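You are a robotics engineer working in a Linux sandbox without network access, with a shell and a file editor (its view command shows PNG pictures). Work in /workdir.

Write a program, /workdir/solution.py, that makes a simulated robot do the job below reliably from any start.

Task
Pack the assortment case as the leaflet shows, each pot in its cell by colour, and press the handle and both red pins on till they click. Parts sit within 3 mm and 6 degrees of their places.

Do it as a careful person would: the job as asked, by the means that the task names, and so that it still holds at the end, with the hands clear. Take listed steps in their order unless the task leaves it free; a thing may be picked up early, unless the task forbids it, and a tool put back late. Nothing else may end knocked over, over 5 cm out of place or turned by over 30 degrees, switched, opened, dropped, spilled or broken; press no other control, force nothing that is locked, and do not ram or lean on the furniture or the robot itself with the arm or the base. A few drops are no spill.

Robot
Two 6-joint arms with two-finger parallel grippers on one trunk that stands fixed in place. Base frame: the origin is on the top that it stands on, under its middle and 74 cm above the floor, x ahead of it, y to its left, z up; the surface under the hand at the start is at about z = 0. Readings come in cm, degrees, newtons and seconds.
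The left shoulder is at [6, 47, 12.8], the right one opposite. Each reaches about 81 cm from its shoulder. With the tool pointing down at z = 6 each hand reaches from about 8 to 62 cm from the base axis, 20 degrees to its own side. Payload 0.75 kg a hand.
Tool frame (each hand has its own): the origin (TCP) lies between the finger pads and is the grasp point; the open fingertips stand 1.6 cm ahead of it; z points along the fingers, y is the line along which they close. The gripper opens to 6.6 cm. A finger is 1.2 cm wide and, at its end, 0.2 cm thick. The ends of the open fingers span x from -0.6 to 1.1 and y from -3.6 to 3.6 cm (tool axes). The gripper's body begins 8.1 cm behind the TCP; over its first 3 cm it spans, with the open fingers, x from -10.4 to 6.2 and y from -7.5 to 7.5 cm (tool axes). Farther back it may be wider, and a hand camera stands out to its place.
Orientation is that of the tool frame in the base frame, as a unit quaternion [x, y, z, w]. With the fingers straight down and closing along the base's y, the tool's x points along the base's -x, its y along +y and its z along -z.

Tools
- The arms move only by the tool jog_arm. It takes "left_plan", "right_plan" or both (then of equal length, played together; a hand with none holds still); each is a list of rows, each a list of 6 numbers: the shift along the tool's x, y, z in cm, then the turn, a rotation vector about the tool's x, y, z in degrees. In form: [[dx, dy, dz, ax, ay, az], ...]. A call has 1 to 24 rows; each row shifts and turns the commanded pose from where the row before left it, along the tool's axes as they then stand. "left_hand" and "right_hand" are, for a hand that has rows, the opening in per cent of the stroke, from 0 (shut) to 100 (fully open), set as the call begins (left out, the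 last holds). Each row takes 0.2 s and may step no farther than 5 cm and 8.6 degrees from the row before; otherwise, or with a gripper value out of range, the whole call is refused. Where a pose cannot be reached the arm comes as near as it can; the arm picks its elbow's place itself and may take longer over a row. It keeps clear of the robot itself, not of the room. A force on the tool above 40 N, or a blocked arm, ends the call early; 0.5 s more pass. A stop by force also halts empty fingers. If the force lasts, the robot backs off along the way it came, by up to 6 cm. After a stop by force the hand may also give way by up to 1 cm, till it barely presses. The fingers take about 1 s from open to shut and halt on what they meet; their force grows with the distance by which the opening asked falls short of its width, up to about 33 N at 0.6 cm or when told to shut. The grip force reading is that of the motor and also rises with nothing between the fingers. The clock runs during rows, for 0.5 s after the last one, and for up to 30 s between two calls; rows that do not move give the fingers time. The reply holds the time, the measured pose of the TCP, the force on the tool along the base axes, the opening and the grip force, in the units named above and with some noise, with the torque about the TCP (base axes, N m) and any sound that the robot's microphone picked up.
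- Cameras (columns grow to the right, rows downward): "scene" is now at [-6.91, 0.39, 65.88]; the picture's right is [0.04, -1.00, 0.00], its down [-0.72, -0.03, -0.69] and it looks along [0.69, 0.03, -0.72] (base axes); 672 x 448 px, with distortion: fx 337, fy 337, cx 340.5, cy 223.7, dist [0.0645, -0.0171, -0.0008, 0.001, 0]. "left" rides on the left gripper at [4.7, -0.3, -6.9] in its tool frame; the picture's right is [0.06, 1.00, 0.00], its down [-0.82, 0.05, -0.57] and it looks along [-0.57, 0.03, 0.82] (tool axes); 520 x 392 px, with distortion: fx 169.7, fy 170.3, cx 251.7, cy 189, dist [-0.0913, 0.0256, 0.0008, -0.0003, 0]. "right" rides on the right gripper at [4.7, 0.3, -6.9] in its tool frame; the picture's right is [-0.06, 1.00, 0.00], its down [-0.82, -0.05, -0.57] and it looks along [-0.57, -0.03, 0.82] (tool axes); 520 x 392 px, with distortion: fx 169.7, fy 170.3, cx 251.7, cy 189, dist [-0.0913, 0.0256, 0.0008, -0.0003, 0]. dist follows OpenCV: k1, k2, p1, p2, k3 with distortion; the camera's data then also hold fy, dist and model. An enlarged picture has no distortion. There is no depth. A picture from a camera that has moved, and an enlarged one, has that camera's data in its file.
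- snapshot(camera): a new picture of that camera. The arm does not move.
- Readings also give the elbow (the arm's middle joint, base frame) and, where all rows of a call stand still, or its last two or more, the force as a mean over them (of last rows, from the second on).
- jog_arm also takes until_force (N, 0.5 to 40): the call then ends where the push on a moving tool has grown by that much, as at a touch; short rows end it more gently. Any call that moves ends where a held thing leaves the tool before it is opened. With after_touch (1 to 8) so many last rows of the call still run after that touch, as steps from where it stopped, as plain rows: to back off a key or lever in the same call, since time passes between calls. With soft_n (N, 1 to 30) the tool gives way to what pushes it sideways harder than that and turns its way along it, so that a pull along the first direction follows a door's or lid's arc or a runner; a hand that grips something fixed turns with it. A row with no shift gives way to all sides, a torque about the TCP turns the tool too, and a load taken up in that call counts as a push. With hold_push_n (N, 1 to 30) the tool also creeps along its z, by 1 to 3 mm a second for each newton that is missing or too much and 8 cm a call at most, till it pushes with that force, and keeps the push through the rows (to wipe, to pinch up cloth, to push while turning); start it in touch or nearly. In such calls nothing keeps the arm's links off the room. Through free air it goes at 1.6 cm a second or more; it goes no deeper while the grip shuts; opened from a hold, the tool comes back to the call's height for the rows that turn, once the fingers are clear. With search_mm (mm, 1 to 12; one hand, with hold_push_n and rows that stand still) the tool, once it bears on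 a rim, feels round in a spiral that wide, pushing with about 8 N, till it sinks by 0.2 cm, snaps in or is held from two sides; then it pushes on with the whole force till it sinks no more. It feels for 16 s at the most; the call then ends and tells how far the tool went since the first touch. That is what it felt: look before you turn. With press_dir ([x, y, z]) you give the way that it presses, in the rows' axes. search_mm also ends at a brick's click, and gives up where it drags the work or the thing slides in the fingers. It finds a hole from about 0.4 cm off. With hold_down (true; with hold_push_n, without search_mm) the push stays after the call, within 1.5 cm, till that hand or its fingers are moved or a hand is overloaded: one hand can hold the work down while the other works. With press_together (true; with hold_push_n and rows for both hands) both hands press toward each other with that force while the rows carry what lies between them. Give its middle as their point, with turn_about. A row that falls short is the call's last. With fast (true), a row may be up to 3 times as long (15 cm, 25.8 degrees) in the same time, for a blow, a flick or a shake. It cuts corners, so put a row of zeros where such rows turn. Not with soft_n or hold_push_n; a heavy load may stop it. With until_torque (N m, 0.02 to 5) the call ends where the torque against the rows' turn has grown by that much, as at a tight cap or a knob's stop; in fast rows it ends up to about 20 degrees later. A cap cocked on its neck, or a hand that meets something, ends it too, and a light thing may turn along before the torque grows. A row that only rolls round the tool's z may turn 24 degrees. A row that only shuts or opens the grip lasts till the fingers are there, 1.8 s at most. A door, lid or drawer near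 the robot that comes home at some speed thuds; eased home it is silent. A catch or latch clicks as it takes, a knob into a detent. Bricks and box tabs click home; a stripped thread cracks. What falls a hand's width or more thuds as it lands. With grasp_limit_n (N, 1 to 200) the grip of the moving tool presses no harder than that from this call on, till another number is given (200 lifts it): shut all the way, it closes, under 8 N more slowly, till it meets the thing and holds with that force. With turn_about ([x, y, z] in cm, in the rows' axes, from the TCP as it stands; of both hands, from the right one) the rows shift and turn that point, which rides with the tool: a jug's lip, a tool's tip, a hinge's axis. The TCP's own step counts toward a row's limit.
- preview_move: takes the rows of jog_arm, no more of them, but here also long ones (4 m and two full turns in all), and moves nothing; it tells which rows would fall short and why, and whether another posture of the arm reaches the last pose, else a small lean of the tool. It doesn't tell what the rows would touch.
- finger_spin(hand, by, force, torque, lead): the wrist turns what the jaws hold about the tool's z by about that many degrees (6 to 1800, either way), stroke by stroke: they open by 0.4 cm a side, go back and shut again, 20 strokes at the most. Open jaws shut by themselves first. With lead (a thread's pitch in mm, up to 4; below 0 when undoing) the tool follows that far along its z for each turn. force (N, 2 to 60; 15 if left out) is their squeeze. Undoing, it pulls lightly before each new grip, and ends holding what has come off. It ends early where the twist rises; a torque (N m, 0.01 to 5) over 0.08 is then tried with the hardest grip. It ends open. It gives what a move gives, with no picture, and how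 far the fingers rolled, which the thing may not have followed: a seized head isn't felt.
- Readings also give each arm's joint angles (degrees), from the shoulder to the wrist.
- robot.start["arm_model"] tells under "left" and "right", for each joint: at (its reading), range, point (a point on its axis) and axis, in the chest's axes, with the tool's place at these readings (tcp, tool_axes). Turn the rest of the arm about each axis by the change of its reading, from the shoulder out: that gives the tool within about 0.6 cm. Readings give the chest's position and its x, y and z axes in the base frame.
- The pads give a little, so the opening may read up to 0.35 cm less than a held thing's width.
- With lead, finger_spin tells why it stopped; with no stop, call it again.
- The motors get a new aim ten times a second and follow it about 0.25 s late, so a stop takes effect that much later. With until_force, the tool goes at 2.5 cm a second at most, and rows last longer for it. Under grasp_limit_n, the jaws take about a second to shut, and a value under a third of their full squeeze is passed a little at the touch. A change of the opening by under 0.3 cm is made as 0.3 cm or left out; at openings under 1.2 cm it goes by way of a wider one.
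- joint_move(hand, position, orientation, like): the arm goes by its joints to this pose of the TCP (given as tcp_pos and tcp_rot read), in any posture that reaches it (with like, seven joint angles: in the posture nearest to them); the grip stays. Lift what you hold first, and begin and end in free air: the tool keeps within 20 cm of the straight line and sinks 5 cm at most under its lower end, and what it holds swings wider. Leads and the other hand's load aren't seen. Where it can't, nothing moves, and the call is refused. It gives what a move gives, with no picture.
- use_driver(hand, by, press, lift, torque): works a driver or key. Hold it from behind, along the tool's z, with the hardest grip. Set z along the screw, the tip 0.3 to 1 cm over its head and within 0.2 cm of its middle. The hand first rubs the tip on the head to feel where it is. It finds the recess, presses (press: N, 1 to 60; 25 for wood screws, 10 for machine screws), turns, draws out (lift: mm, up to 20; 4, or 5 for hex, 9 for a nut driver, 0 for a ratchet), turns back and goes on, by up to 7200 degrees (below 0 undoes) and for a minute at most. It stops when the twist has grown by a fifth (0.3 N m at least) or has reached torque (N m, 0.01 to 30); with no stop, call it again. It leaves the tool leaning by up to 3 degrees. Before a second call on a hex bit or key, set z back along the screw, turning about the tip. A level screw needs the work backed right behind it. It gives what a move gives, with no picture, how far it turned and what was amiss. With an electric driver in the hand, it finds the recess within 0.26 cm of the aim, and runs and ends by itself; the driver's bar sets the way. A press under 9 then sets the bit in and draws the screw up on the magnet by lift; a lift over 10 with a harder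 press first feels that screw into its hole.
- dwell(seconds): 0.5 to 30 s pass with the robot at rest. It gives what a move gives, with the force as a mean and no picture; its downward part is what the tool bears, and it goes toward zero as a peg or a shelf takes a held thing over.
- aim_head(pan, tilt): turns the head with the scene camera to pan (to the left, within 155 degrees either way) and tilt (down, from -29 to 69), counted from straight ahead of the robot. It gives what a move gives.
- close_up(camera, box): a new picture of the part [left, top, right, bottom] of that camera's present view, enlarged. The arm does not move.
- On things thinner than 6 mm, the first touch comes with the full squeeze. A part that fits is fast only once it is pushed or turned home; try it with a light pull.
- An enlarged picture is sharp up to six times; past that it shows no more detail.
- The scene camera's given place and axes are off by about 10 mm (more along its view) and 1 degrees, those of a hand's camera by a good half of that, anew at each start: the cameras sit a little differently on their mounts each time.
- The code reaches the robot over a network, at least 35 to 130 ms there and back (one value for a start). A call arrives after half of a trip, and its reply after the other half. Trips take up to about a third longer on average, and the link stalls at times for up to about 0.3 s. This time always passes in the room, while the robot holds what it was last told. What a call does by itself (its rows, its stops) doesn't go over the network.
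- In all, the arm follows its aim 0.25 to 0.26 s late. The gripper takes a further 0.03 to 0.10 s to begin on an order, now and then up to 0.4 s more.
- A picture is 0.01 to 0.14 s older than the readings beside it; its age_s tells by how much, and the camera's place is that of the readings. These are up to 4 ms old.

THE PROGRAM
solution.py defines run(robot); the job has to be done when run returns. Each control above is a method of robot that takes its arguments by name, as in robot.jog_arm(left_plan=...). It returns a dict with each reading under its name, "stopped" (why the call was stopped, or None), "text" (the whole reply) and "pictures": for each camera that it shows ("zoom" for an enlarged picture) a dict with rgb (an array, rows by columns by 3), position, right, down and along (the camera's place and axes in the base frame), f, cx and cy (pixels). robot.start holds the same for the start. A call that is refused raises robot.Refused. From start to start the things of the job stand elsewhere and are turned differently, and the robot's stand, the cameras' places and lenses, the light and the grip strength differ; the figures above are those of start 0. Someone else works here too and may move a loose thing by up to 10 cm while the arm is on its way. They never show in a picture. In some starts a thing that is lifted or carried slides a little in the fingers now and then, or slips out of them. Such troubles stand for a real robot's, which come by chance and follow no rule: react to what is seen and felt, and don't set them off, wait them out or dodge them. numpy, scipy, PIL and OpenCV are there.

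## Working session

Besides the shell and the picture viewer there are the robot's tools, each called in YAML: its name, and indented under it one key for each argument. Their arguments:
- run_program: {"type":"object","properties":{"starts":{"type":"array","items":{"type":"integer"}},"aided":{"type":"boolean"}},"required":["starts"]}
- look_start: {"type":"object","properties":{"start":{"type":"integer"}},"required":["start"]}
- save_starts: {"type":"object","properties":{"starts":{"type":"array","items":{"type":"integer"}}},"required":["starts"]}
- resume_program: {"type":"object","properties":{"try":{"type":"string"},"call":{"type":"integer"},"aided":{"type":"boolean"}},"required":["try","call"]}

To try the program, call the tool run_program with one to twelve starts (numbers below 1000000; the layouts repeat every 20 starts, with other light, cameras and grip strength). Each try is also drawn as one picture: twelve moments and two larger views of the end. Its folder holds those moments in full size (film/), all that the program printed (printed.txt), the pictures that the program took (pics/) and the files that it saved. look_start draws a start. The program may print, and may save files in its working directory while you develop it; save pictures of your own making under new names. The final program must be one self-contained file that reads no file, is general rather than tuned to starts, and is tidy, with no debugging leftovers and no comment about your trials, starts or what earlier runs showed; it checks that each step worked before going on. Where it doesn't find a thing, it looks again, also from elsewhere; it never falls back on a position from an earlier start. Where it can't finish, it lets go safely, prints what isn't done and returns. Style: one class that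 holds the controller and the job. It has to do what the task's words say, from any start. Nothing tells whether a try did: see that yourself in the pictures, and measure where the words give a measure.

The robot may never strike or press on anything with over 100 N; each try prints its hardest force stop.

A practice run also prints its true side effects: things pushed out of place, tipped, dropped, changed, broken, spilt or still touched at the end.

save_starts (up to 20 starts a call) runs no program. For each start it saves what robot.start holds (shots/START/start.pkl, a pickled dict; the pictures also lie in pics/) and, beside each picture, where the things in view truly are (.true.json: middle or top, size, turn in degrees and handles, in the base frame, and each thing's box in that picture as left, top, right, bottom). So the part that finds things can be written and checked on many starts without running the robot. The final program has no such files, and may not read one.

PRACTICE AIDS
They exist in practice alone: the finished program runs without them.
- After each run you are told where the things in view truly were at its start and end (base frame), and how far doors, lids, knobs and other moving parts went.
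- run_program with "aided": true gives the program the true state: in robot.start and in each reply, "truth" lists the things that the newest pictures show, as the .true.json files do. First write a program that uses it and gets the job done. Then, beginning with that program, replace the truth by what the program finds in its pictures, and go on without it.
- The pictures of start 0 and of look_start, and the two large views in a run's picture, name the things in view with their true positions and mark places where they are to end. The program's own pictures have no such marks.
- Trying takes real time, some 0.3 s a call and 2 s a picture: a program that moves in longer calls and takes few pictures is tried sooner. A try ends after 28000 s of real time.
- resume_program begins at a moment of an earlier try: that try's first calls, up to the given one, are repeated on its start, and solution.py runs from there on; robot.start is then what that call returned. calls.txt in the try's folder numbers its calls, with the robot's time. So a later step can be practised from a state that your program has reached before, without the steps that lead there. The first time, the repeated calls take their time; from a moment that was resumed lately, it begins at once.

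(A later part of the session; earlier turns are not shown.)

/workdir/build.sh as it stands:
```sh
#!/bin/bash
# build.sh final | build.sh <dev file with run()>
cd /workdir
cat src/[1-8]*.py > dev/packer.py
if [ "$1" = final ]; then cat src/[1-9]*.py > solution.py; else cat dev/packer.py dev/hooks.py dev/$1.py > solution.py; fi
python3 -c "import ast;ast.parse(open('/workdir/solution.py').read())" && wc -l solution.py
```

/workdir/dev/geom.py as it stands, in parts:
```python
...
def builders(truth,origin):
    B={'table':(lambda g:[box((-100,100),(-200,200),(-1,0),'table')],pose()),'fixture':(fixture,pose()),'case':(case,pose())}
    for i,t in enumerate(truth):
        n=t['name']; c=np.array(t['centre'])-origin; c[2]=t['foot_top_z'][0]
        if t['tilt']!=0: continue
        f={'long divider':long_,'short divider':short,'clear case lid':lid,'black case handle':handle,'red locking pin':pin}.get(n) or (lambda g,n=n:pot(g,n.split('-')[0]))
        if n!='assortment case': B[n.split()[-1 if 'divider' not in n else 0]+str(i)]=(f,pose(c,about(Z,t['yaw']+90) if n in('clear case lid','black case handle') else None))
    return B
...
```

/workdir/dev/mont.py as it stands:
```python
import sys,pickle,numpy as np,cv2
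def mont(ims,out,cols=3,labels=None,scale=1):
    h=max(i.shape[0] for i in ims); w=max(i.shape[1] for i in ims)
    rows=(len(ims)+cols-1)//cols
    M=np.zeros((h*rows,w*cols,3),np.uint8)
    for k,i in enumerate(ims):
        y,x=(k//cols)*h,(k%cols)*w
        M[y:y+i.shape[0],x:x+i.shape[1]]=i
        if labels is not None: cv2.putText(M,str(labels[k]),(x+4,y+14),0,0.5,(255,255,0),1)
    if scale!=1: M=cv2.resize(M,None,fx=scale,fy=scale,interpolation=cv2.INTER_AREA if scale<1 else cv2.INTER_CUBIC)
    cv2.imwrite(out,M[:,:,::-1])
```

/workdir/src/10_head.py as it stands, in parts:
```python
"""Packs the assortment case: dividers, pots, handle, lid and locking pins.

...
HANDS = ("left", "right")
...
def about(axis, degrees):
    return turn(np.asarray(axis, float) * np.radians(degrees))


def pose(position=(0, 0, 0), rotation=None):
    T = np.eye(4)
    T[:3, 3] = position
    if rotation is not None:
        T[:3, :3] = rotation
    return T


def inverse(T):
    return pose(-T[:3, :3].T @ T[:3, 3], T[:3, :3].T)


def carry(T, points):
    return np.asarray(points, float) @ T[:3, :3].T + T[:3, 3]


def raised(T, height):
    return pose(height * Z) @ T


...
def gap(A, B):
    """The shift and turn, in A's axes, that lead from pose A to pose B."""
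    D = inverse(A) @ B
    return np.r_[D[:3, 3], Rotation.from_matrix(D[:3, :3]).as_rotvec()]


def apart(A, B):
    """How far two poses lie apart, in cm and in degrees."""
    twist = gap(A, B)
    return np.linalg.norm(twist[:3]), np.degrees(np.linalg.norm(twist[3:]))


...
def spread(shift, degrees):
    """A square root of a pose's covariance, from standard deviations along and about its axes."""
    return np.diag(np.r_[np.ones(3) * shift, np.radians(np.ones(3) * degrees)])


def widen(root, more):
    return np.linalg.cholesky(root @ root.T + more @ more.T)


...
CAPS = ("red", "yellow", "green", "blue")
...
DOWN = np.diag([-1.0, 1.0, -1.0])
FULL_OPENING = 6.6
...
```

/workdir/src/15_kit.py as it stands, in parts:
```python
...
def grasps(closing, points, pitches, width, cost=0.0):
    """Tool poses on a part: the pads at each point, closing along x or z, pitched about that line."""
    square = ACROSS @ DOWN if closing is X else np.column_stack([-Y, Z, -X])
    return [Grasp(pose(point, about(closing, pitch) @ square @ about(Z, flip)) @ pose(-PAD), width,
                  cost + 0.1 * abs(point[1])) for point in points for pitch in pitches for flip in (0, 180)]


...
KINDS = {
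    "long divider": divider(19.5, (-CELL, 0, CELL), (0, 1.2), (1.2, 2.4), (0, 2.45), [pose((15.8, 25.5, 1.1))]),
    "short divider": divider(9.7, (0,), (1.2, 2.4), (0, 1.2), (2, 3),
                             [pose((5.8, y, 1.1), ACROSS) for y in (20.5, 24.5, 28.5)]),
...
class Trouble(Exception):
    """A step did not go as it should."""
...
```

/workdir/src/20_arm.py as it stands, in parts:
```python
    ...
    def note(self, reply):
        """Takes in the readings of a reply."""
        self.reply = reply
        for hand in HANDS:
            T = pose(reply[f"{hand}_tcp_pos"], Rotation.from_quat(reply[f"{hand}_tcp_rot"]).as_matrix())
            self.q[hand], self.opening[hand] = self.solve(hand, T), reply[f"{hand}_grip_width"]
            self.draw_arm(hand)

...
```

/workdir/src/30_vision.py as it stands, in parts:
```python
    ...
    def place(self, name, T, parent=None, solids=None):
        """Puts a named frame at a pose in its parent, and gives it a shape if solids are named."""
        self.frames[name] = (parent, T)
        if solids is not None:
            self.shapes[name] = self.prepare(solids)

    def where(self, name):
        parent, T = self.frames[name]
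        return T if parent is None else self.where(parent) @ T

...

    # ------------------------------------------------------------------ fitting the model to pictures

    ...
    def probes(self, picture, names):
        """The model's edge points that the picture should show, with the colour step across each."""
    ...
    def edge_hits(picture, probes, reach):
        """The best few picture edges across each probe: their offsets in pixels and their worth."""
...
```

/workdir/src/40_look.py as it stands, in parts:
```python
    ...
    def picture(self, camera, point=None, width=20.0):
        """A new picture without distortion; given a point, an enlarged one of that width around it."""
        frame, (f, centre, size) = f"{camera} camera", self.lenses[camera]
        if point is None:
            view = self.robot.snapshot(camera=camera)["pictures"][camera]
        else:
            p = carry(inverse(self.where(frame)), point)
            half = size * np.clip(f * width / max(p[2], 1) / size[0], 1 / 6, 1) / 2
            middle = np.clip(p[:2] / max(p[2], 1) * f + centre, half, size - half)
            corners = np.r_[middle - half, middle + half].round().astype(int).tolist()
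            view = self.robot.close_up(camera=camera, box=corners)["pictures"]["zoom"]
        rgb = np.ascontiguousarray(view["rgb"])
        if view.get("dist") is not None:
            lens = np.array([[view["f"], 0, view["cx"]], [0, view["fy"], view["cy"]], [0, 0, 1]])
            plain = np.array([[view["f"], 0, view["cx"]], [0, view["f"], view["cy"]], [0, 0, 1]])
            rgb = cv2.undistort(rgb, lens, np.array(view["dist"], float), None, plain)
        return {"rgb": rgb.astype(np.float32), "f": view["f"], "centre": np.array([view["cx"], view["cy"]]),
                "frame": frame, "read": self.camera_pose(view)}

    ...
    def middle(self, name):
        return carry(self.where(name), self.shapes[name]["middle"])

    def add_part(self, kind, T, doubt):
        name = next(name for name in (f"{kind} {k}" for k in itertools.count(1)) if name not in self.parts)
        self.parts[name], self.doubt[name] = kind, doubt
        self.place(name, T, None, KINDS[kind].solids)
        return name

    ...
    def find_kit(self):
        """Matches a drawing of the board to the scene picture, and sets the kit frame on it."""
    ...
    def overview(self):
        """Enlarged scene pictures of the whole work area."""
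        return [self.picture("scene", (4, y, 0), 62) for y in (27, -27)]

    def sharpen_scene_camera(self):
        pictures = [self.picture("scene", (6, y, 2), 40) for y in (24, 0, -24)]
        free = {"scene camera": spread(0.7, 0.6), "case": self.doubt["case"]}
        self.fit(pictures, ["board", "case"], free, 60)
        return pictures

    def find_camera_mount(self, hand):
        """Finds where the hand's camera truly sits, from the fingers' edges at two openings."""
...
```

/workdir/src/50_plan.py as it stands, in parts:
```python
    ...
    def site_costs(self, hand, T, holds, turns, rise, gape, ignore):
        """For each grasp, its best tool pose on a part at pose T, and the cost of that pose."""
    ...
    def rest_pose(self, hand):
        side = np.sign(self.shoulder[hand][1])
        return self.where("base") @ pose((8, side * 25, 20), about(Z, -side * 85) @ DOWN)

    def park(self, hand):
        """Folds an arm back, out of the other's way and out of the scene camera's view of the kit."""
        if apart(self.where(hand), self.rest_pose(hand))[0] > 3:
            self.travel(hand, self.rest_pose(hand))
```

```bash
cd /workdir; python3 - <<'E'
p='/workdir/src/50_plan.py'; s=open(p).read()
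s=s.replace("pose((8, side * 25, 20), about(Z, -side * 85) @ DOWN)","pose((22, side * 50, 20), DOWN)")
open(p,'w').write(s)
E
cat > src/60_hands.py <<'E'

    # ------------------------------------------------------------------ taking and placing parts

    def attach(self, name, parent):
        T = self.where(name)
        self.place(name, T if parent is None else inverse(self.where(parent)) @ T, parent)

    def seen(self, match, name):
        share, count = match.get(name, (0, 0))
        return share > 0.4 and count >= 10

    def plan(self, name, goal):
        """The cheapest hand and grasp that serve both where a part is and at a goal."""
        kind, best = KINDS[self.parts[name]], (np.inf,)
        for hand in HANDS:
            ignore = [name] + [other for other in self.shapes if other.startswith(HANDS) and "stand" not in other]
            takes, take_cost = self.site_costs(hand, self.where(name), kind.grasps, kind.turns, 5, 1.4, ignore)
            if np.isfinite(take_cost).any():
                puts, put_cost = self.site_costs(hand, goal, kind.grasps, kind.turns, 5, 0.6, ignore)
                cost = take_cost + put_cost + [hold.cost for hold in kind.grasps]
                k = cost.argmin()
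                best = min(best, (cost[k], hand, kind.grasps[k], takes[k], puts[k]), key=lambda plan: plan[0])
        return best

    def take(self, hand, name, hold, T):
        """Picks up a part with the tool at about pose T."""
        self.park(HANDS[hand == "left"])
        aim = inverse(self.where(name)) @ T
        self.travel(hand, raised(T, 5), min(hold.width + 1.6, FULL_OPENING))
        if not self.seen(self.look(hand, [name]), name):
            raise Trouble(f"the {name} is not where it was")
        for height in (2.2, 0):
            T = self.where(name) @ aim
            self.glide(hand, raised(T, height))
            self.settle(hand, raised(T, height), 0.1)
            if not self.seen(self.look(hand, [name]), name):
                raise Trouble(f"the {name} is not where it was")
        self.settle(hand, self.where(name) @ aim, 0.1)
        self.grip(hand, 0)
        self.attach(name, hand)
        self.held[hand], self.doubt[name] = name, spread(0.15, 2)
        self.glide(hand, raised(self.where(hand), 4), free=False)
        self.look(hand, [name], scene=True)

    def put(self, hand, name, T, entry):
        """Lowers the held part to where it would be with the tool at pose T."""
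        goal = inverse(self.where("case")) @ T[1]

        def aim(height):
            return raised(self.where("case") @ goal @ inverse(self.frames[name][1]), height)

        self.travel(hand, aim(entry + 2))
        for height in (entry + 0.4, entry + 0.4):
            self.doubt[name] = widen(self.doubt[name], spread(0.1, 1))
            self.look(hand, [name], scene=True)
            self.glide(hand, aim(height), 0.6)
            self.settle(hand, aim(height))
        self.glide(hand, aim(-0.25), 0.3, free=False)
        self.doubt[name] = widen(self.doubt[name], spread(0.1, 1))
        self.look(hand, [name], scene=True)
        self.grip(hand, self.opening[hand] + 0.9)
        self.attach(name, "case")
        self.held[hand], self.doubt[name] = None, spread(0.15, 2)
        self.glide(hand, raised(self.where(hand), 4), free=False)
        self.look(hand, [name], scene=True)
E
cat > dev/hooks.py <<'E'


# ---- development only
import pickle, time, traceback, copy, sys, os
np.set_printoptions(suppress=True,precision=2,linewidth=200)
LOG=open('log.txt','w')
def log(*a): print(*a,file=LOG,flush=True)
class Spy:
    def __init__(s,r):
        s.r=r; s.start=r.start; s.Refused=r.Refused; s.truth=r.start.get('truth') or []; s.n=0; s.calls=[]; s.t=0
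    def __getattr__(s,k):
        def f(**a):
            s.n+=1
            try: x=getattr(s.r,k)(**a)
            except s.r.Refused as e: log(s.n,'REFUSED',k,e); raise
            if x.get('truth'): s.truth=x['truth']
            s.t=x.get('t',s.t)
            s.calls.append((s.n,k,a,{q:(v if q!='pictures' else {c:{m:w for m,w in p.items() if m!='rgb'} for c,p in v.items()}) for q,v in x.items()}))
            extra=[l for l in x.get('text','').split('\n') if l and not l.startswith(('left','right','t:','chest','head pan'))]
            if k not in('snapshot','close_up') and (x.get('stopped') or extra): log('  ',s.n,k,'stopped',x.get('stopped'),extra)
            return x
        return f
TRUE={'long divider':'long divider','short divider':'short divider','handle':'black case handle','lid':'clear case lid','pin':'red locking pin',**{c+' pot':c+'-lidded pot' for c in CAPS}}
class Dev(Packer):
    def __init__(s,robot):
        s.states=[]; s.O=None; s.pics=[]
        super().__init__(Spy(robot))
        t=[x for x in s.robot.truth if x['name']=='long divider']
        if t: s.O=np.array(t[0]['centre'])-[15.8,25.5,2.3]
    def state(s): return copy.deepcopy({k:v for k,v in s.__dict__.items() if k not in('robot','states','shapes','reply','pics')})
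    def err(s,name):
        if s.O is None: return ''
        c=s.middle(name); t=[x for x in s.robot.truth if x['name']==TRUE.get(s.parts.get(name),'assortment case')]
        if not t: return 'no truth'
        x=min(t,key=lambda x:np.linalg.norm(np.array(x['centre'])-s.O-c)); T=s.where(name)
        return f"est-true {c-(np.array(x['centre'])-s.O)} true {np.array(x['centre'])-s.O} yaw {x['yaw']}/{np.degrees(np.arctan2(T[1,1],T[0,1])):.1f} tilt {x['tilt']}/{np.degrees(np.arccos(min(T[2,2],1))):.1f}"
    def picture(s,*a,**k):
        p=super().picture(*a,**k); p['n']=s.robot.n; s.pics=s.pics[-3:]+[p]; return p
    def draw(s,pic,names,tag):
        im=pic['rgb'].astype(np.uint8); pr=s.probes(pic,[n for n in names if n in s.shapes])
        if len(pr['solid']):
            o,w=s.edge_hits(pic,pr,np.full(len(pr['solid']),4.)); ok=((np.abs(o)<1.5)&(w>0.25)).any(1)
            for p,g in zip(pr['pixels'].round().astype(int),ok): im[p[1],p[0]]=(0,255,0) if g else (255,0,255)
        cv2.putText(im,f"{pic['n']} {tag}",(4,14),0,.5,(255,255,0),1); os.makedirs('o',exist_ok=True); cv2.imwrite(f"o/{pic['n']:04d}.jpg",im[:,:,::-1],[1,92])
    def look(s,hand,parts=(),scene=False,**k):
        s.states.append((s.robot.n,(hand,parts,scene),s.state())); T=s.where(hand); t=time.process_time()
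        m=super().look(hand,parts,scene,**k); marks=[n for n in m if n not in parts]
        log(s.robot.n,'look',hand,'at',s.where(hand)[:3,3],'corr %.2f %.2f'%apart(T,s.where(hand)),'marks %.2f'%s.share(m,marks),sum(m[n][1] for n in marks),'cpu %.1f'%(time.process_time()-t))
        for n in parts: log('     ',n,'%.2f %d'%m.get(n,(0,0)),s.err(n))
        for p in s.pics[-1-bool(scene):]: s.draw(p,list(m),' '.join(parts))
        return m
    def settle(s,hand,T,tolerance=0.05):
        n=s.robot.n; e=apart(s.where(hand),T); super().settle(hand,T,tolerance); log(s.robot.n,'settle',s.robot.n-n,'from %.2f %.2f'%e,'to %.2f %.2f'%apart(s.where(hand),T))
    def glide(s,hand,T,*a,**k):
        r=super().glide(hand,T,*a,**k); log(s.robot.n,'glide',hand,'err',s.where(hand)[:3,3]-T[:3,3],'%.2f'%apart(s.where(hand),T)[1],'F',s.reply[hand+'_force'],'w',s.opening[hand]); return r
    def travel(s,hand,T,*a,**k):
        r=super().travel(hand,T,*a,**k); log(s.robot.n,'travel',hand,T[:3,3],'err',s.where(hand)[:3,3]-T[:3,3],'q',np.degrees(s.q[hand]).round()); return r
    def grip(s,hand,o):
        super().grip(hand,o); log(s.robot.n,'grip',hand,round(o,2),'->',s.opening[hand],s.reply[hand+'_gripper_force'])
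    def save(s):
        s.states.append((s.robot.n,None,s.state()))
        pickle.dump(dict(states=s.states,calls=s.robot.calls,start={k:v for k,v in s.robot.start.items()}),open('dev.pkl','wb'))
def run(robot):
    p=Dev(robot); t=time.time()
    try: trial(p)
    except Exception: log(traceback.format_exc()); print(traceback.format_exc()[-600:])
    log('END calls',p.robot.n,'sim t',p.robot.t,'real',round(time.time()-t),'cpu',round(time.process_time())); p.save()
E
cat > dev/e1.py <<'E'
def trial(p):
    for h in HANDS: p.park(h)
    p.note(p.robot.aim_head(pan=0,tilt=55))
    p.find_kit(); log('kit',inverse(p.where('base'))[:3,3],p.O)
    pics=p.sharpen_scene_camera()
    for kind in('long divider','short divider','pin'):
        for T in KINDS[kind].homes:
            n=p.add_part(kind,T,spread(.1,1)); r,m=p.fit(pics,[n],{n:p.doubt[n]}); log(n,m,p.err(n))
            p.doubt[n]=spread(.08,1)
    for T in POCKETS:
        for x in p.robot.start['truth']+p.robot.truth:
            if 'pot' in x['name'] and np.linalg.norm(np.array(x['centre'])-p.O-carry(T,2.5*Z))<.5:
                p.add_part(x['name'].split('-')[0]+' pot',T,spread(.1,1)); break
    p.add_part('lid',KINDS['lid'].homes[0],spread(.3,1))
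    for q in pics: p.draw(q,['board','case']+list(p.parts),'')
    p.overview(); p.picture('scene',(27,0,14),50)
    for h,s in zip(HANDS,(1,-1)):
        p.travel(h,pose((0,s*14,20),about(Z,-s*45)@DOWN)); p.find_camera_mount(h); log('mount',gap(p.mount[h],p.frames[h+' camera'][1])*[1,1,1,57,57,57])
        p.grip(h,6.6); p.look(h)
        for pos,yaw,tilt in(((4,s*24,14),40,0),((2,s*8,14),-100,20),((0,s*18,16),0,-25)):
            p.travel(h,pose(pos,about(Z,s*yaw)@about(Y,tilt)@DOWN)); p.look(h)
        p.park(h)
    jobs=[('long divider 1',pose((0,0,FLOOR)),2.75)]+[(f'short divider {k+1}',pose((0,y,FLOOR),ACROSS),2.75) for k,y in enumerate((-CELL,0,CELL))]
    jobs+=[('green pot 1',pose((2.46,-2.45,FLOOR)),2.75),('red pot 1',pose((2.46,-7.35,FLOOR)),2.75),('yellow pot 1',pose((-2.46,-2.45,FLOOR)),2.75)]
    for name,goal,entry in jobs:
        t=time.process_time(); cost,hand,hold,take,put=p.plan(name,goal)
        log('=====',name,'cost %.2f'%cost,hand,hold.pose[:3,3],hold.pose[:3,2],'cpu %.1f'%(time.process_time()-t))
        p.take(hand,name,hold,take); p.put(hand,name,(put,put@inverse(hold.pose)),entry)
E
sed -i 's/^def raised(T, height):/def raised(T, height):/' src/10_head.py; ./build.sh e1
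```

```text
1059 solution.py
```

run_program:
  starts: [0]
  aided: true

```text
start 0: the program ran to its end; ended at 507 s after 363 calls; force stops 0; side effects: none; picture: runs/007_start0/film.png
truly, at the start (base frame, cm): long divider middle [47.0, 28.5, 2.3], turned -90.0 degrees; short divider middle [37.0, 31.5, 2.3], turned 0.0 degrees; short divider middle [37.0, 27.5, 2.3], turned 0.0 degrees; short divider middle [37.0, 23.5, 2.3], turned 0.0 degrees; blue-lidded pot middle [39.0, -21.5, 3.6], turned -90.0 degrees; yellow-lidded pot middle [32.6, -15.3, 3.6], turned -90.0 degrees; green-lidded pot middle [45.4, -21.5, 3.6], turned -90.0 degrees; red-lidded pot middle [32.6, -27.7, 3.6], turned -90.0 degrees; red-lidded pot middle [52.8, -35.6, 1.6], turned -156.0 degrees; blue-lidded pot middle [39.0, -27.7, 3.6], turned -90.0 degrees; yellow-lidded pot middle [32.6, -21.5, 3.6], turned -90.0 degrees; green-lidded pot middle [39.0, -15.3, 3.6], turned -90.0 degrees; clear case lid middle [44.0, 3.0, 3.2], turned -90.0 degrees; black case handle middle [27.0, 27.5, 2.7], turned -90.0 degrees; red locking pin middle [26.5, -18.7, 4.4], turned -90.0 degrees; red locking pin middle [26.5, -24.3, 4.4], turned -90.0 degrees
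truly, at the end (base frame, cm): long divider middle [31.1, 2.9, 2.5], turned 90.0 degrees; short divider middle [31.1, 7.8, 2.5], turned -180.0 degrees; short divider middle [31.1, 2.9, 2.5], turned -180.0 degrees; short divider middle [31.0, -2.1, 3.8], turned 3.0 degrees; blue-lidded pot middle [39.0, -21.5, 3.6], turned -90.0 degrees; yellow-lidded pot middle [28.8, 0.6, 3.8], turned -151.0 degrees; green-lidded pot middle [45.4, -21.5, 3.6], turned -90.0 degrees; red-lidded pot middle [33.4, -4.5, 3.8], turned -115.0 degrees; red-lidded pot middle [52.8, -35.6, 1.6], turned -156.0 degrees; blue-lidded pot middle [39.0, -27.7, 3.6], turned -90.0 degrees; yellow-lidded pot middle [32.6, -21.5, 3.6], turned -90.0 degrees; green-lidded pot middle [33.8, 0.7, 3.8], turned 162.0 degrees; clear case lid middle [44.0, 3.0, 3.2], turned -90.0 degrees; black case handle middle [27.0, 27.5, 2.7], turned -90.0 degrees; red locking pin middle [26.5, -18.7, 4.4], turned -90.0 degrees; red locking pin middle [26.5, -24.3, 4.4], turned -90.0 degrees
```

```bash
cd /workdir/runs/007_start0; head -120 log.txt | cut -c1-190; tail -1 log.txt
```

```text
3 travel left [22. 50. 20.] err [ 0.03 -0.05  0.25] q [ 11. -27. 117.  -0.  90.  11.]
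6 travel right [ 22. -50.  20.] err [ 0.05 -0.08  0.25] q [-11. -27. 117.  -0.  90. -11.]
kit [32.   1.5  0. ] [31.2  3.   0. ]
long divider 1 {'long divider 1': (np.float64(0.9259259259259259), 150)} est-true [-0.01  0.01 -0.  ] true [15.8 25.5  2.3] yaw -90.0/89.8 tilt 0/1.0
short divider 1 {'short divider 1': (np.float64(0.9857142857142858), 69)} est-true [ 0.    0.03 -0.02] true [ 5.8 20.5  2.3] yaw 0.0/-179.4 tilt 0/0.9
short divider 2 {'short divider 2': (np.float64(0.9852941176470589), 67)} est-true [ 0.    0.03 -0.02] true [ 5.8 24.5  2.3] yaw 0.0/-179.5 tilt 0/0.8
short divider 3 {'short divider 3': (np.float64(0.9701492537313433), 65)} est-true [ 0.01  0.02 -0.01] true [ 5.8 28.5  2.3] yaw 0.0/-179.6 tilt 0/0.7
pin 1 {'pin 1': (np.float64(0.7294117647058823), 62)} est-true [-0.03  0.01  0.01] true [ -4.7 -21.7   4.4] yaw -90.0/90.0 tilt 0/1.0
pin 2 {'pin 2': (np.float64(0.7126436781609196), 62)} est-true [-0.03  0.01  0.01] true [ -4.7 -27.3   4.4] yaw -90.0/90.0 tilt 0/1.0
16 travel left [ 0. 14. 20.] err [ 0.19 -0.09 -0.14] q [-50.  22.  71.   0.  88.  -5.]
17 grip left 6.6 -> 6.6 0.0
19 grip left 2.5 -> 2.48 0.1
mount [ 0.38  0.13 -0.67  0.51  0.06 -0.17]
21 grip left 6.6 -> 6.53 0.1
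22 look left at [ 0.66 12.26 20.11] corr 1.75 4.32 marks 0.82 621 cpu 0.2
23 travel left [ 4. 24. 14.] err [ 0.19  0.05 -0.14] q [-35.  13.  94.   3.  73. -73.]
24 look left at [ 4.09 23.95 13.86] corr 0.14 0.63 marks 0.78 357 cpu 0.1
26 travel left [ 2.  8. 14.] err [-0.14  0.38  0.25] q [-60.  42.  54.  17. 100.  43.]
27 look left at [ 1.88  8.4  14.19] corr 0.07 0.16 marks 0.83 679 cpu 0.1
29 travel left [ 0. 18. 16.] err [ 0.01 -0.23 -0.1 ] q [-58.   5. 103.  27.  61. -65.]
30 look left at [-0.05 17.75 15.88] corr 0.07 0.31 marks 0.79 471 cpu 0.1
32 travel left [-10.   48.5  20. ] err [ 0.01 -0.03  0.08] q [ 14. -27. 118.   3.  90.  17.]
34 travel right [  0. -14.  20.] err [ 0.03 -0.01 -0.35] q [53. 26. 66.  0. 89.  8.]
35 grip right 6.6 -> 6.6 0.0
37 grip right 2.5 -> 2.48 0.1
mount [-0.32  0.51  0.48  0.08  0.03  0.39]
39 grip right 6.6 -> 6.53 0.1
40 look right at [  0.9  -14.71  19.81] corr 1.25 4.30 marks 0.66 522 cpu 0.3
41 travel right [  4. -24.  14.] err [-0.14 -0.03 -0.15] q [40. 20. 85.  4. 78. 80.]
42 look right at [  4.01 -23.82  13.78] corr 0.27 1.15 marks 0.69 479 cpu 0.1
44 travel right [ 2. -8. 14.] err [0.04 0.08 0.23] q [ 61.  56.  28. -11. 113. -43.]
45 look right at [ 1.83 -7.91 13.97] corr 0.33 0.22 marks 0.74 602 cpu 0.1
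47 travel right [  0. -18.  16.] err [-0.06 -0.11 -0.3 ] q [ 60.  14.  93. -20.  64.  69.]
48 look right at [ -0.09 -18.09  15.69] corr 0.04 0.17 marks 0.74 587 cpu 0.1
50 travel right [-10.  -51.5  20. ] err [-0.04 -0.05  0.07] q [ -8. -27. 118.   4.  91.  -8.]
===== long divider 1 cost 1.48 left [0.   0.27 2.75] [ 0.  0. -1.] cpu 0.1
51 grip left 1.9 -> 1.9 0.0
53 travel left [15.82 25.25  8.85] err [-0.08 -0.06 -0.17] q [-26.  34.  75.   3.  73.  67.]
54 look left at [15.76 25.27  8.59] corr 0.12 0.25 marks 0.78 400 cpu 0.1
      long divider 1 0.99 78 est-true [-0.01  0.08 -0.07] true [15.8 25.5  2.3] yaw -90.0/90.0 tilt 0/0.9
55 glide left err [ 0.18 -0.07  0.23] 0.31 F [1.9, 0.3, 1.9] w 1.9
56 settle 1 from 0.30 0.31 to 0.07 0.15
57 look left at [15.84 25.3   5.88] corr 0.06 0.07 marks 0.80 406 cpu 0.1
      long divider 1 1.00 91 est-true [-0.02  0.03 -0.15] true [15.8 25.5  2.3] yaw -90.0/90.0 tilt 0/1.0
58 glide left err [ 0.14 -0.07  0.16] 0.20 F [0.7, -0.3, 2.7] w 1.9
60 settle 2 from 0.22 0.20 to 0.10 0.48
61 look left at [15.81 25.27  3.6 ] corr 0.02 0.25 marks 0.77 325 cpu 0.1
      long divider 1 0.99 96 est-true [-0.01  0.06 -0.1 ] true [15.8 25.5  2.3] yaw -90.0/90.0 tilt 0/1.0
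67 settle 6 from 0.16 0.42 to 0.14 0.35
68 grip left 0 -> 0.2 33.0
69 glide left err [-0.19  0.09 -0.18] 0.46 F [0.5, -0.5, -3.3] w 0.2
71 look left at [15.69 25.43  7.5 ] corr 0.06 0.13 marks 0.91 911 cpu 0.3
      long divider 1 0.57 178 est-true [ 0.02 -0.01 -0.17] true [15.6 25.6  6.1] yaw -90.0/89.8 tilt 1/2.3
75 travel left [-0.02  0.12  8.68] err [0.18 0.09 0.32] q [ -61.   45.   56.    3.   80. -149.]
77 look left at [0.1  0.16 9.04] corr 0.09 0.10 marks 0.83 1009 cpu 0.3
      long divider 1 0.84 173 est-true [ 0.03  0.01 -0.02] true [0.1 0.  7.6] yaw 90.0/-89.9 tilt 1/1.1
78 glide left err [-0.05 -0.01  0.01] 0.34 F [0.5, -1.4, 1.7] w 0.2
83 settle 5 from 0.05 0.34 to 0.03 0.14
85 look left at [-0.03  0.15  6.96] corr 0.04 0.11 marks 0.84 998 cpu 0.2
      long divider 1 0.85 172 est-true [ 0.07 -0.06  0.  ] true [-0.1  0.   5.5] yaw 90.0/-90.0 tilt 1/0.1
86 glide left err [0.04 0.02 0.  ] 0.21 F [-3.1, 3.6, -1.6] w 0.2
94 settle 8 from 0.05 0.21 to 0.12 0.20
95 glide left err [ 0.11 -0.01  0.39] 0.30 F [-1.2, 3.8, 5.1] w 0.2
97 look left at [0.1  0.17 3.95] corr 0.04 0.17 marks 0.78 833 cpu 0.3
      long divider 1 0.87 170 est-true [-0.01 -0.08 -0.02] true [0.1 0.  2.5] yaw 90.0/-89.9 tilt 1/0.2
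98 grip left 1.1 -> 1.09 0.1
99 glide left err [-0.04  0.04 -0.34] 0.50 F [-0.5, 0.5, -3.3] w 1.09
101 look left at [-0.03  0.21  7.25] corr 0.08 0.04 marks 0.83 1015 cpu 0.3
      long divider 1 0.90 325 est-true [ 0.05 -0.06  0.01] true [0.  0.  2.5] yaw 90.0/-90.0 tilt 0/0.7
===== short divider 1 cost 2.02 left [0.   2.27 2.75] [ 0.  0. -1.] cpu 0.1
102 grip left 1.9 -> 1.9 0.1
104 travel left [ 8.09 20.55  8.8 ] err [ 0.02 -0.04 -0.14] q [-36.  27.  86.   3.  69. -34.]
105 look left at [ 8.11 20.53  8.68] corr 0.03 0.21 marks 0.86 390 cpu 0.1
      short divider 1 1.00 63 est-true [ 0.02  0.02 -0.04] true [ 5.8 20.5  2.3] yaw 0.0/-179.9 tilt 0/0.9
106 glide left err [ 0.08 -0.    0.04] 0.18 F [1.1, -1.6, 2.5] w 1.9
106 settle 0 from 0.09 0.18 to 0.09 0.18
107 look left at [ 8.19 20.54  6.02] corr 0.03 0.16 marks 0.82 352 cpu 0.1
      short divider 1 1.00 77 est-true [ 0.03  0.02 -0.05] true [ 5.8 20.5  2.3] yaw 0.0/-179.9 tilt 0/0.7
108 glide left err [-0.    0.03  0.07] 0.41 F [0.2, 0.8, 2.5] w 1.9
108 settle 0 from 0.07 0.41 to 0.07 0.41
109 look left at [ 8.13 20.57  3.84] corr 0.03 0.10 marks 0.85 305 cpu 0.1
      short divider 1 0.99 88 est-true [ 0.03  0.01 -0.07] true [ 5.8 20.5  2.3] yaw 0.0/-180.0 tilt 0/0.4
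110 settle 1 from 0.10 0.63 to 0.10 0.36
111 grip left 0 -> 0.14 32.8
112 glide left err [-0.12  0.08 -0.31] 0.14 F [-0.6, 0.2, -3.3] w 0.14
114 look left at [ 7.83 20.59  7.45] corr 0.03 0.13 marks 0.91 1028 cpu 0.2
      short divider 1 0.91 182 est-true [ 0.09 -0.    0.  ] true [ 5.6 20.6  6. ] yaw 0.0/-179.5 tilt 0/1.1
115 travel left [ 2.13 -4.9   8.56] err [0.01 0.01 0.2 ] q [-61.  58.  33.   2.  88. -59.]
117 look left at [ 2.13 -4.88  8.8 ] corr 0.04 0.26 marks 0.80 1654 cpu 0.3
      short divider 1 0.89 148 est-true [ 0.14 -0.03 -0.13] true [-0.1 -4.9  7.4] yaw 0.0/-179.8 tilt 2/1.5
118 glide left err [ 0.04 -0.12  0.21] 0.52 F [-3.4, 6.8, -0.1] w 0.14
119 settle 1 from 0.25 0.52 to 0.04 0.16
121 look left at [ 2.09 -4.85  6.95] corr 0.02 0.06 marks 0.78 1436 cpu 0.3
      short divider 1 0.92 183 est-true [ 0.15 -0.07 -0.13] true [-0.1 -4.8  5.5] yaw 0.0/179.7 tilt 0/0.8
122 glide left err [ 0.09 -0.01 -0.04] 0.24 F [-5.6, 11.7, -1.4] w 0.14
130 settle 8 from 0.10 0.24 to 0.46 0.50
131 glide left err [ 0.08 -0.08  0.93] 0.43 F [2.3, -4.0, 14.1] w 0.14
133 look left at [ 2.08 -4.94  4.59] corr 0.04 0.09 marks 0.75 1352 cpu 0.3
      short divider 1 0.87 126 est-true [ 0.13 -0.05 -0.77] true [-0.1 -4.9  3.8] yaw 0.0/180.0 tilt 16/0.2
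134 grip left 1.04 -> 1.05 0.2
135 glide left err [-0.02  0.07 -0.43] 0.38 F [0.6, -0.4, -3.3] w 1.05
137 look left at [ 2.06 -4.77  7.32] corr 0.05 0.14 marks 0.76 1562 cpu 0.3
      short divider 1 0.99 181 est-true [ 0.19 -0.09 -1.58] true [-0.1 -4.9  3.8] yaw 0.0/-179.6 tilt 16/1.0
===== short divider 2 cost 1.83 left [0.   2.27 2.75] [ 0.  0. -1.] cpu 0.2
138 grip left 1.9 -> 1.94 0.1
139 travel left [ 8.09 24.55  8.8 ] err [-0.06 -0.07 -0.26] q [-31.  23.  92.   3.  67. -29.]
140 look left at [ 8.05 24.5   8.56] corr 0.03 0.06 marks 0.82 259 cpu 0.1
      short divider 2 1.00 63 est-true [ 0.02  0.02 -0.02] true [ 5.8 24.5  2.3] yaw 0.0/-179.9 tilt 0/0.8
141 glide left err [ 0.08 -0.    0.14] 0.32 F [0.3, -0.2, 2.6] w 1.94
144 settle 3 from 0.17 0.32 to 0.12 0.16
145 look left at [ 8.12 24.57  5.89] corr 0.02 0.09 marks 0.90 246 cpu 0.1
      short divider 2 1.00 77 est-true [ 0.02  0.01 -0.04] true [ 5.8 24.5  2.3] yaw 0.0/-179.9 tilt 0/0.7
146 glide left err [-0.04  0.02 -0.17] 0.26 F [0.3, -0.7, 1.7] w 1.94
150 settle 4 from 0.18 0.26 to 0.11 0.36
151 look left at [ 8.13 24.47  3.86] corr 0.03 0.08 marks 0.98 226 cpu 0.1
      short divider 2 1.00 90 est-true [ 0.01  0.   -0.07] true [ 5.8 24.5  2.3] yaw 0.0/-180.0 tilt 0/0.4
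153 settle 2 from 0.11 0.32 to 0.11 0.28
154 grip left 0 -> 0.14 32.8
155 glide left err [ 0.04 -0.06 -0.  ] 0.22 F [0.0, 0.5, -2.6] w 0.14
157 look left at [ 8.14 24.45  7.88] corr 0.04 0.11 marks 0.91 776 cpu 0.2
END calls 363 sim t 506.8 real 822 cpu 23
```

```bash
cd /workdir/runs/007_start0; cat > /workdir/dev/m.py <<'E'
import sys,glob,cv2; sys.path.insert(0,'/workdir/dev')
from mont import mont
# m.py run cols scale n n n ...  (o/ overlays; prefix p for raw pictures)
d=glob.glob('/workdir/runs/%s*'%sys.argv[1])[0]; ims=[]
for n in sys.argv[4:]:
    f=glob.glob(d+'/pics/%03d_*.png'%int(n[1:])) if n[0]=='p' else glob.glob(d+'/o/%04d.jpg'%int(n))
    if f: ims.append(cv2.imread(f[0])[:,:,::-1])
    else: print('no',n)
mont(ims,'/tmp/a.png',int(sys.argv[2]),scale=float(sys.argv[3]))
E
python3 /workdir/dev/m.py 007 2 1 120 121 136 137; sed -n 121,400p log.txt | grep -v '^[0-9]* look\|travel' | cut -c1-150 | grep -A100 'green pot 1 cost' | head -42; python3 - <<'E'
import pickle
D=pickle.load(open('dev.pkl','rb'))
for x in [c for c in D['calls'] if c[3].get('truth')][-1][3]['truth']: print(x)
E
```

```text
===== green pot 1 cost 0.29 right [0.   0.27 5.15] [ 0.  0. -1.] cpu 0.3
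229 grip right 4.9 -> 4.93 0.1
      green pot 1 0.80 53 est-true [ 0.02  0.04 -0.07] true [  7.8 -18.3   3.6] yaw -90.0/90.0 tilt 0/0.2
233 glide right err [0.05 0.08 0.23] 0.32 F [0.4, -0.3, 2.8] w 4.93
234 settle 1 from 0.25 0.32 to 0.06 0.24
      green pot 1 0.76 62 est-true [ 0.05  0.03 -0.12] true [  7.8 -18.3   3.6] yaw -90.0/90.0 tilt 0/0.9
236 glide right err [-0.11  0.1   0.15] 0.26 F [0.6, 0.4, 1.9] w 4.93
239 settle 3 from 0.21 0.26 to 0.11 0.34
      green pot 1 0.74 75 est-true [ 0.07  0.03 -0.12] true [  7.8 -18.3   3.6] yaw -90.0/90.0 tilt 0/1.4
245 settle 5 from 0.13 0.75 to 0.09 0.07
246 grip right 0 -> 3.16 32.9
247 glide right err [-0.07 -0.08 -0.25] 0.49 F [0.1, 0.1, -4.3] w 3.16
      green pot 1 0.42 73 est-true [ 0.05 -0.05 -0.1 ] true [  7.7 -18.3   7.4] yaw -90.0/90.0 tilt 1/1.5
      green pot 1 0.40 64 est-true [ 0.03 -0.13 -0.1 ] true [ 2.3 -2.4  8.7] yaw 165.0/-14.7 tilt 1/1.4
254 glide right err [ 0.09  0.06 -0.48] 0.29 F [5.7, 10.5, 0.0] w 3.16
262 settle 8 from 0.50 0.29 to 0.07 0.10
      green pot 1 0.32 47 est-true [-0.05 -0.16 -0.18] true [ 2.5 -2.3  6.9] yaw 165.0/-14.8 tilt 3/0.4
265 glide right err [-0.09 -0.07 -0.07] 0.48 F [0.5, 3.5, -3.6] w 3.16
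273 settle 8 from 0.14 0.48 to 0.08 0.12
274 glide right err [0.05 0.   0.4 ] 0.51 F [0.0, -0.9, 2.2] w 3.16
      green pot 1 0.41 48 est-true [-0.07 -0.1  -0.12] true [ 2.6 -2.3  3.9] yaw 165.0/-14.8 tilt 4/0.6
277 grip right 4.06 -> 4.08 0.0
278 glide right err [-0.04 -0.1   0.28] 0.37 F [0.5, -0.9, -4.7] w 4.08
      green pot 1 0.44 82 est-true [-0.03 -0.11 -0.07] true [ 2.6 -2.2  3.8] yaw 162.0/-14.9 tilt 0/1.5
===== red pot 1 cost 0.08 right [0.   0.27 5.15] [ 0.  0. -1.] cpu 0.2
281 grip right 4.9 -> 4.86 0.1
      red pot 1 0.62 44 est-true [-0.01  0.02 -0.03] true [  1.4 -30.7   3.6] yaw -90.0/90.0 tilt 0/0.2
285 glide right err [ 0.07 -0.08 -0.09] 0.16 F [1.4, -0.3, 2.7] w 4.86
289 settle 4 from 0.14 0.16 to 0.06 0.19
      red pot 1 0.64 54 est-true [ 0.01  0.01 -0.04] true [  1.4 -30.7   3.6] yaw -90.0/90.0 tilt 0/0.6
291 glide right err [-0.04 -0.02  0.  ] 0.34 F [1.1, -1.4, 1.5] w 4.86
291 settle 0 from 0.04 0.34 to 0.04 0.34
      red pot 1 0.60 61 est-true [ 0.01 -0.01 -0.04] true [  1.4 -30.7   3.6] yaw -90.0/90.0 tilt 0/0.7
293 settle 1 from 0.06 0.66 to 0.07 0.38
294 grip right 0 -> 3.16 32.9
295 glide right err [-0.02 -0.05 -0.14] 0.21 F [0.0, -0.3, -4.5] w 3.16
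      red pot 1 0.35 67 est-true [ 0.06 -0.   -0.04] true [  1.3 -30.7   7.5] yaw -90.0/90.2 tilt 0/2.4
      red pot 1 0.40 99 est-true [ 0.05  0.04 -0.11] true [ 2.2 -7.3  8.6] yaw -120.0/60.2 tilt 2/1.1
302 glide right err [-0.02  0.01 -0.01] 0.09 F [-0.8, -2.0, 1.1] w 3.16
302 settle 0 from 0.03 0.09 to 0.03 0.09
      red pot 1 0.38 91 est-true [ 0.13  0.07 -0.15] true [ 2.3 -7.3  6.9] yaw -120.0/60.1 tilt 2/1.9
305 glide right err [ 0.01 -0.11  0.04] 0.14 F [-5.9, -9.5, -1.9] w 3.16
{'name': 'long divider', 'centre': [31.1, 2.9, 2.5], 'size': [19.5, 0.3, 2.4], 'yaw': 90.0, 'tilt': 0, 'foot_top_z': [1.3, 3.7]}
{'name': 'short divider', 'centre': [31.1, 7.8, 2.5], 'size': [9.7, 0.3, 2.4], 'yaw': -180.0, 'tilt': 0, 'foot_top_z': [1.3, 3.7]}
{'name': 'short divider', 'centre': [31.1, 2.9, 2.5], 'size': [9.7, 0.3, 2.4], 'yaw': -180.0, 'tilt': 0, 'foot_top_z': [1.3, 3.7]}
{'name': 'short divider', 'centre': [31.0, -2.1, 3.8], 'size': [9.7, 0.3, 2.4], 'yaw': 3.0, 'tilt': 17, 'foot_top_z': [1.3, 6.3]}
{'name': 'blue-lidded pot', 'centre': [39.0, -21.5, 3.6], 'size': [3.3, 3.3, 5.0], 'yaw': -90.0, 'tilt': 0, 'foot_top_z': [1.1, 6.1]}
{'name': 'yellow-lidded pot', 'centre': [28.8, 0.6, 3.8], 'size': [3.3, 3.3, 5.0], 'yaw': -151.0, 'tilt': 0, 'foot_top_z': [1.3, 6.3]}
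{'name': 'green-lidded pot', 'centre': [45.4, -21.5, 3.6], 'size': [3.3, 3.3, 5.0], 'yaw': -90.0, 'tilt': 0, 'foot_top_z': [1.1, 6.1]}
{'name': 'red-lidded pot', 'centre': [33.4, -4.5, 3.8], 'size': [3.3, 3.3, 5.0], 'yaw': -115.0, 'tilt': 0, 'foot_top_z': [1.3, 6.3]}
{'name': 'red-lidded pot', 'centre': [52.8, -35.6, 1.6], 'size': [3.3, 3.3, 5.0], 'yaw': -156.0, 'tilt': 88, 'foot_top_z': [-0.4, 3.7]}
{'name': 'blue-lidded pot', 'centre': [39.0, -27.7, 3.6], 'size': [3.3, 3.3, 5.0], 'yaw': -90.0, 'tilt': 0, 'foot_top_z': [1.1, 6.1]}
{'name': 'yellow-lidded pot', 'centre': [32.6, -21.5, 3.6], 'size': [3.3, 3.3, 5.0], 'yaw': -90.0, 'tilt': 0, 'foot_top_z': [1.1, 6.1]}
{'name': 'green-lidded pot', 'centre': [33.8, 0.7, 3.8], 'size': [3.3, 3.3, 5.0], 'yaw': 162.0, 'tilt': 0, 'foot_top_z': [1.3, 6.3]}
{'name': 'clear case lid', 'centre': [44.0, 3.0, 3.2], 'size': [25.0, 11.1, 4.5], 'yaw': -90.0, 'tilt': 0, 'foot_top_z': [0.9, 5.4]}
{'name': 'black case handle', 'centre': [27.0, 27.5, 2.7], 'size': [9.0, 1.6, 3.6], 'yaw': -90.0, 'tilt': 0, 'foot_top_z': [0.9, 4.5]}
{'name': 'red locking pin', 'centre': [26.5, -18.7, 4.4], 'size': [1.5, 1.5, 6.4], 'yaw': -90.0, 'tilt': 0, 'foot_top_z': [1.2, 7.6]}
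{'name': 'red locking pin', 'centre': [26.5, -24.3, 4.4], 'size': [1.5, 1.5, 6.4], 'yaw': -90.0, 'tilt': 0, 'foot_top_z': [1.2, 7.6]}
```

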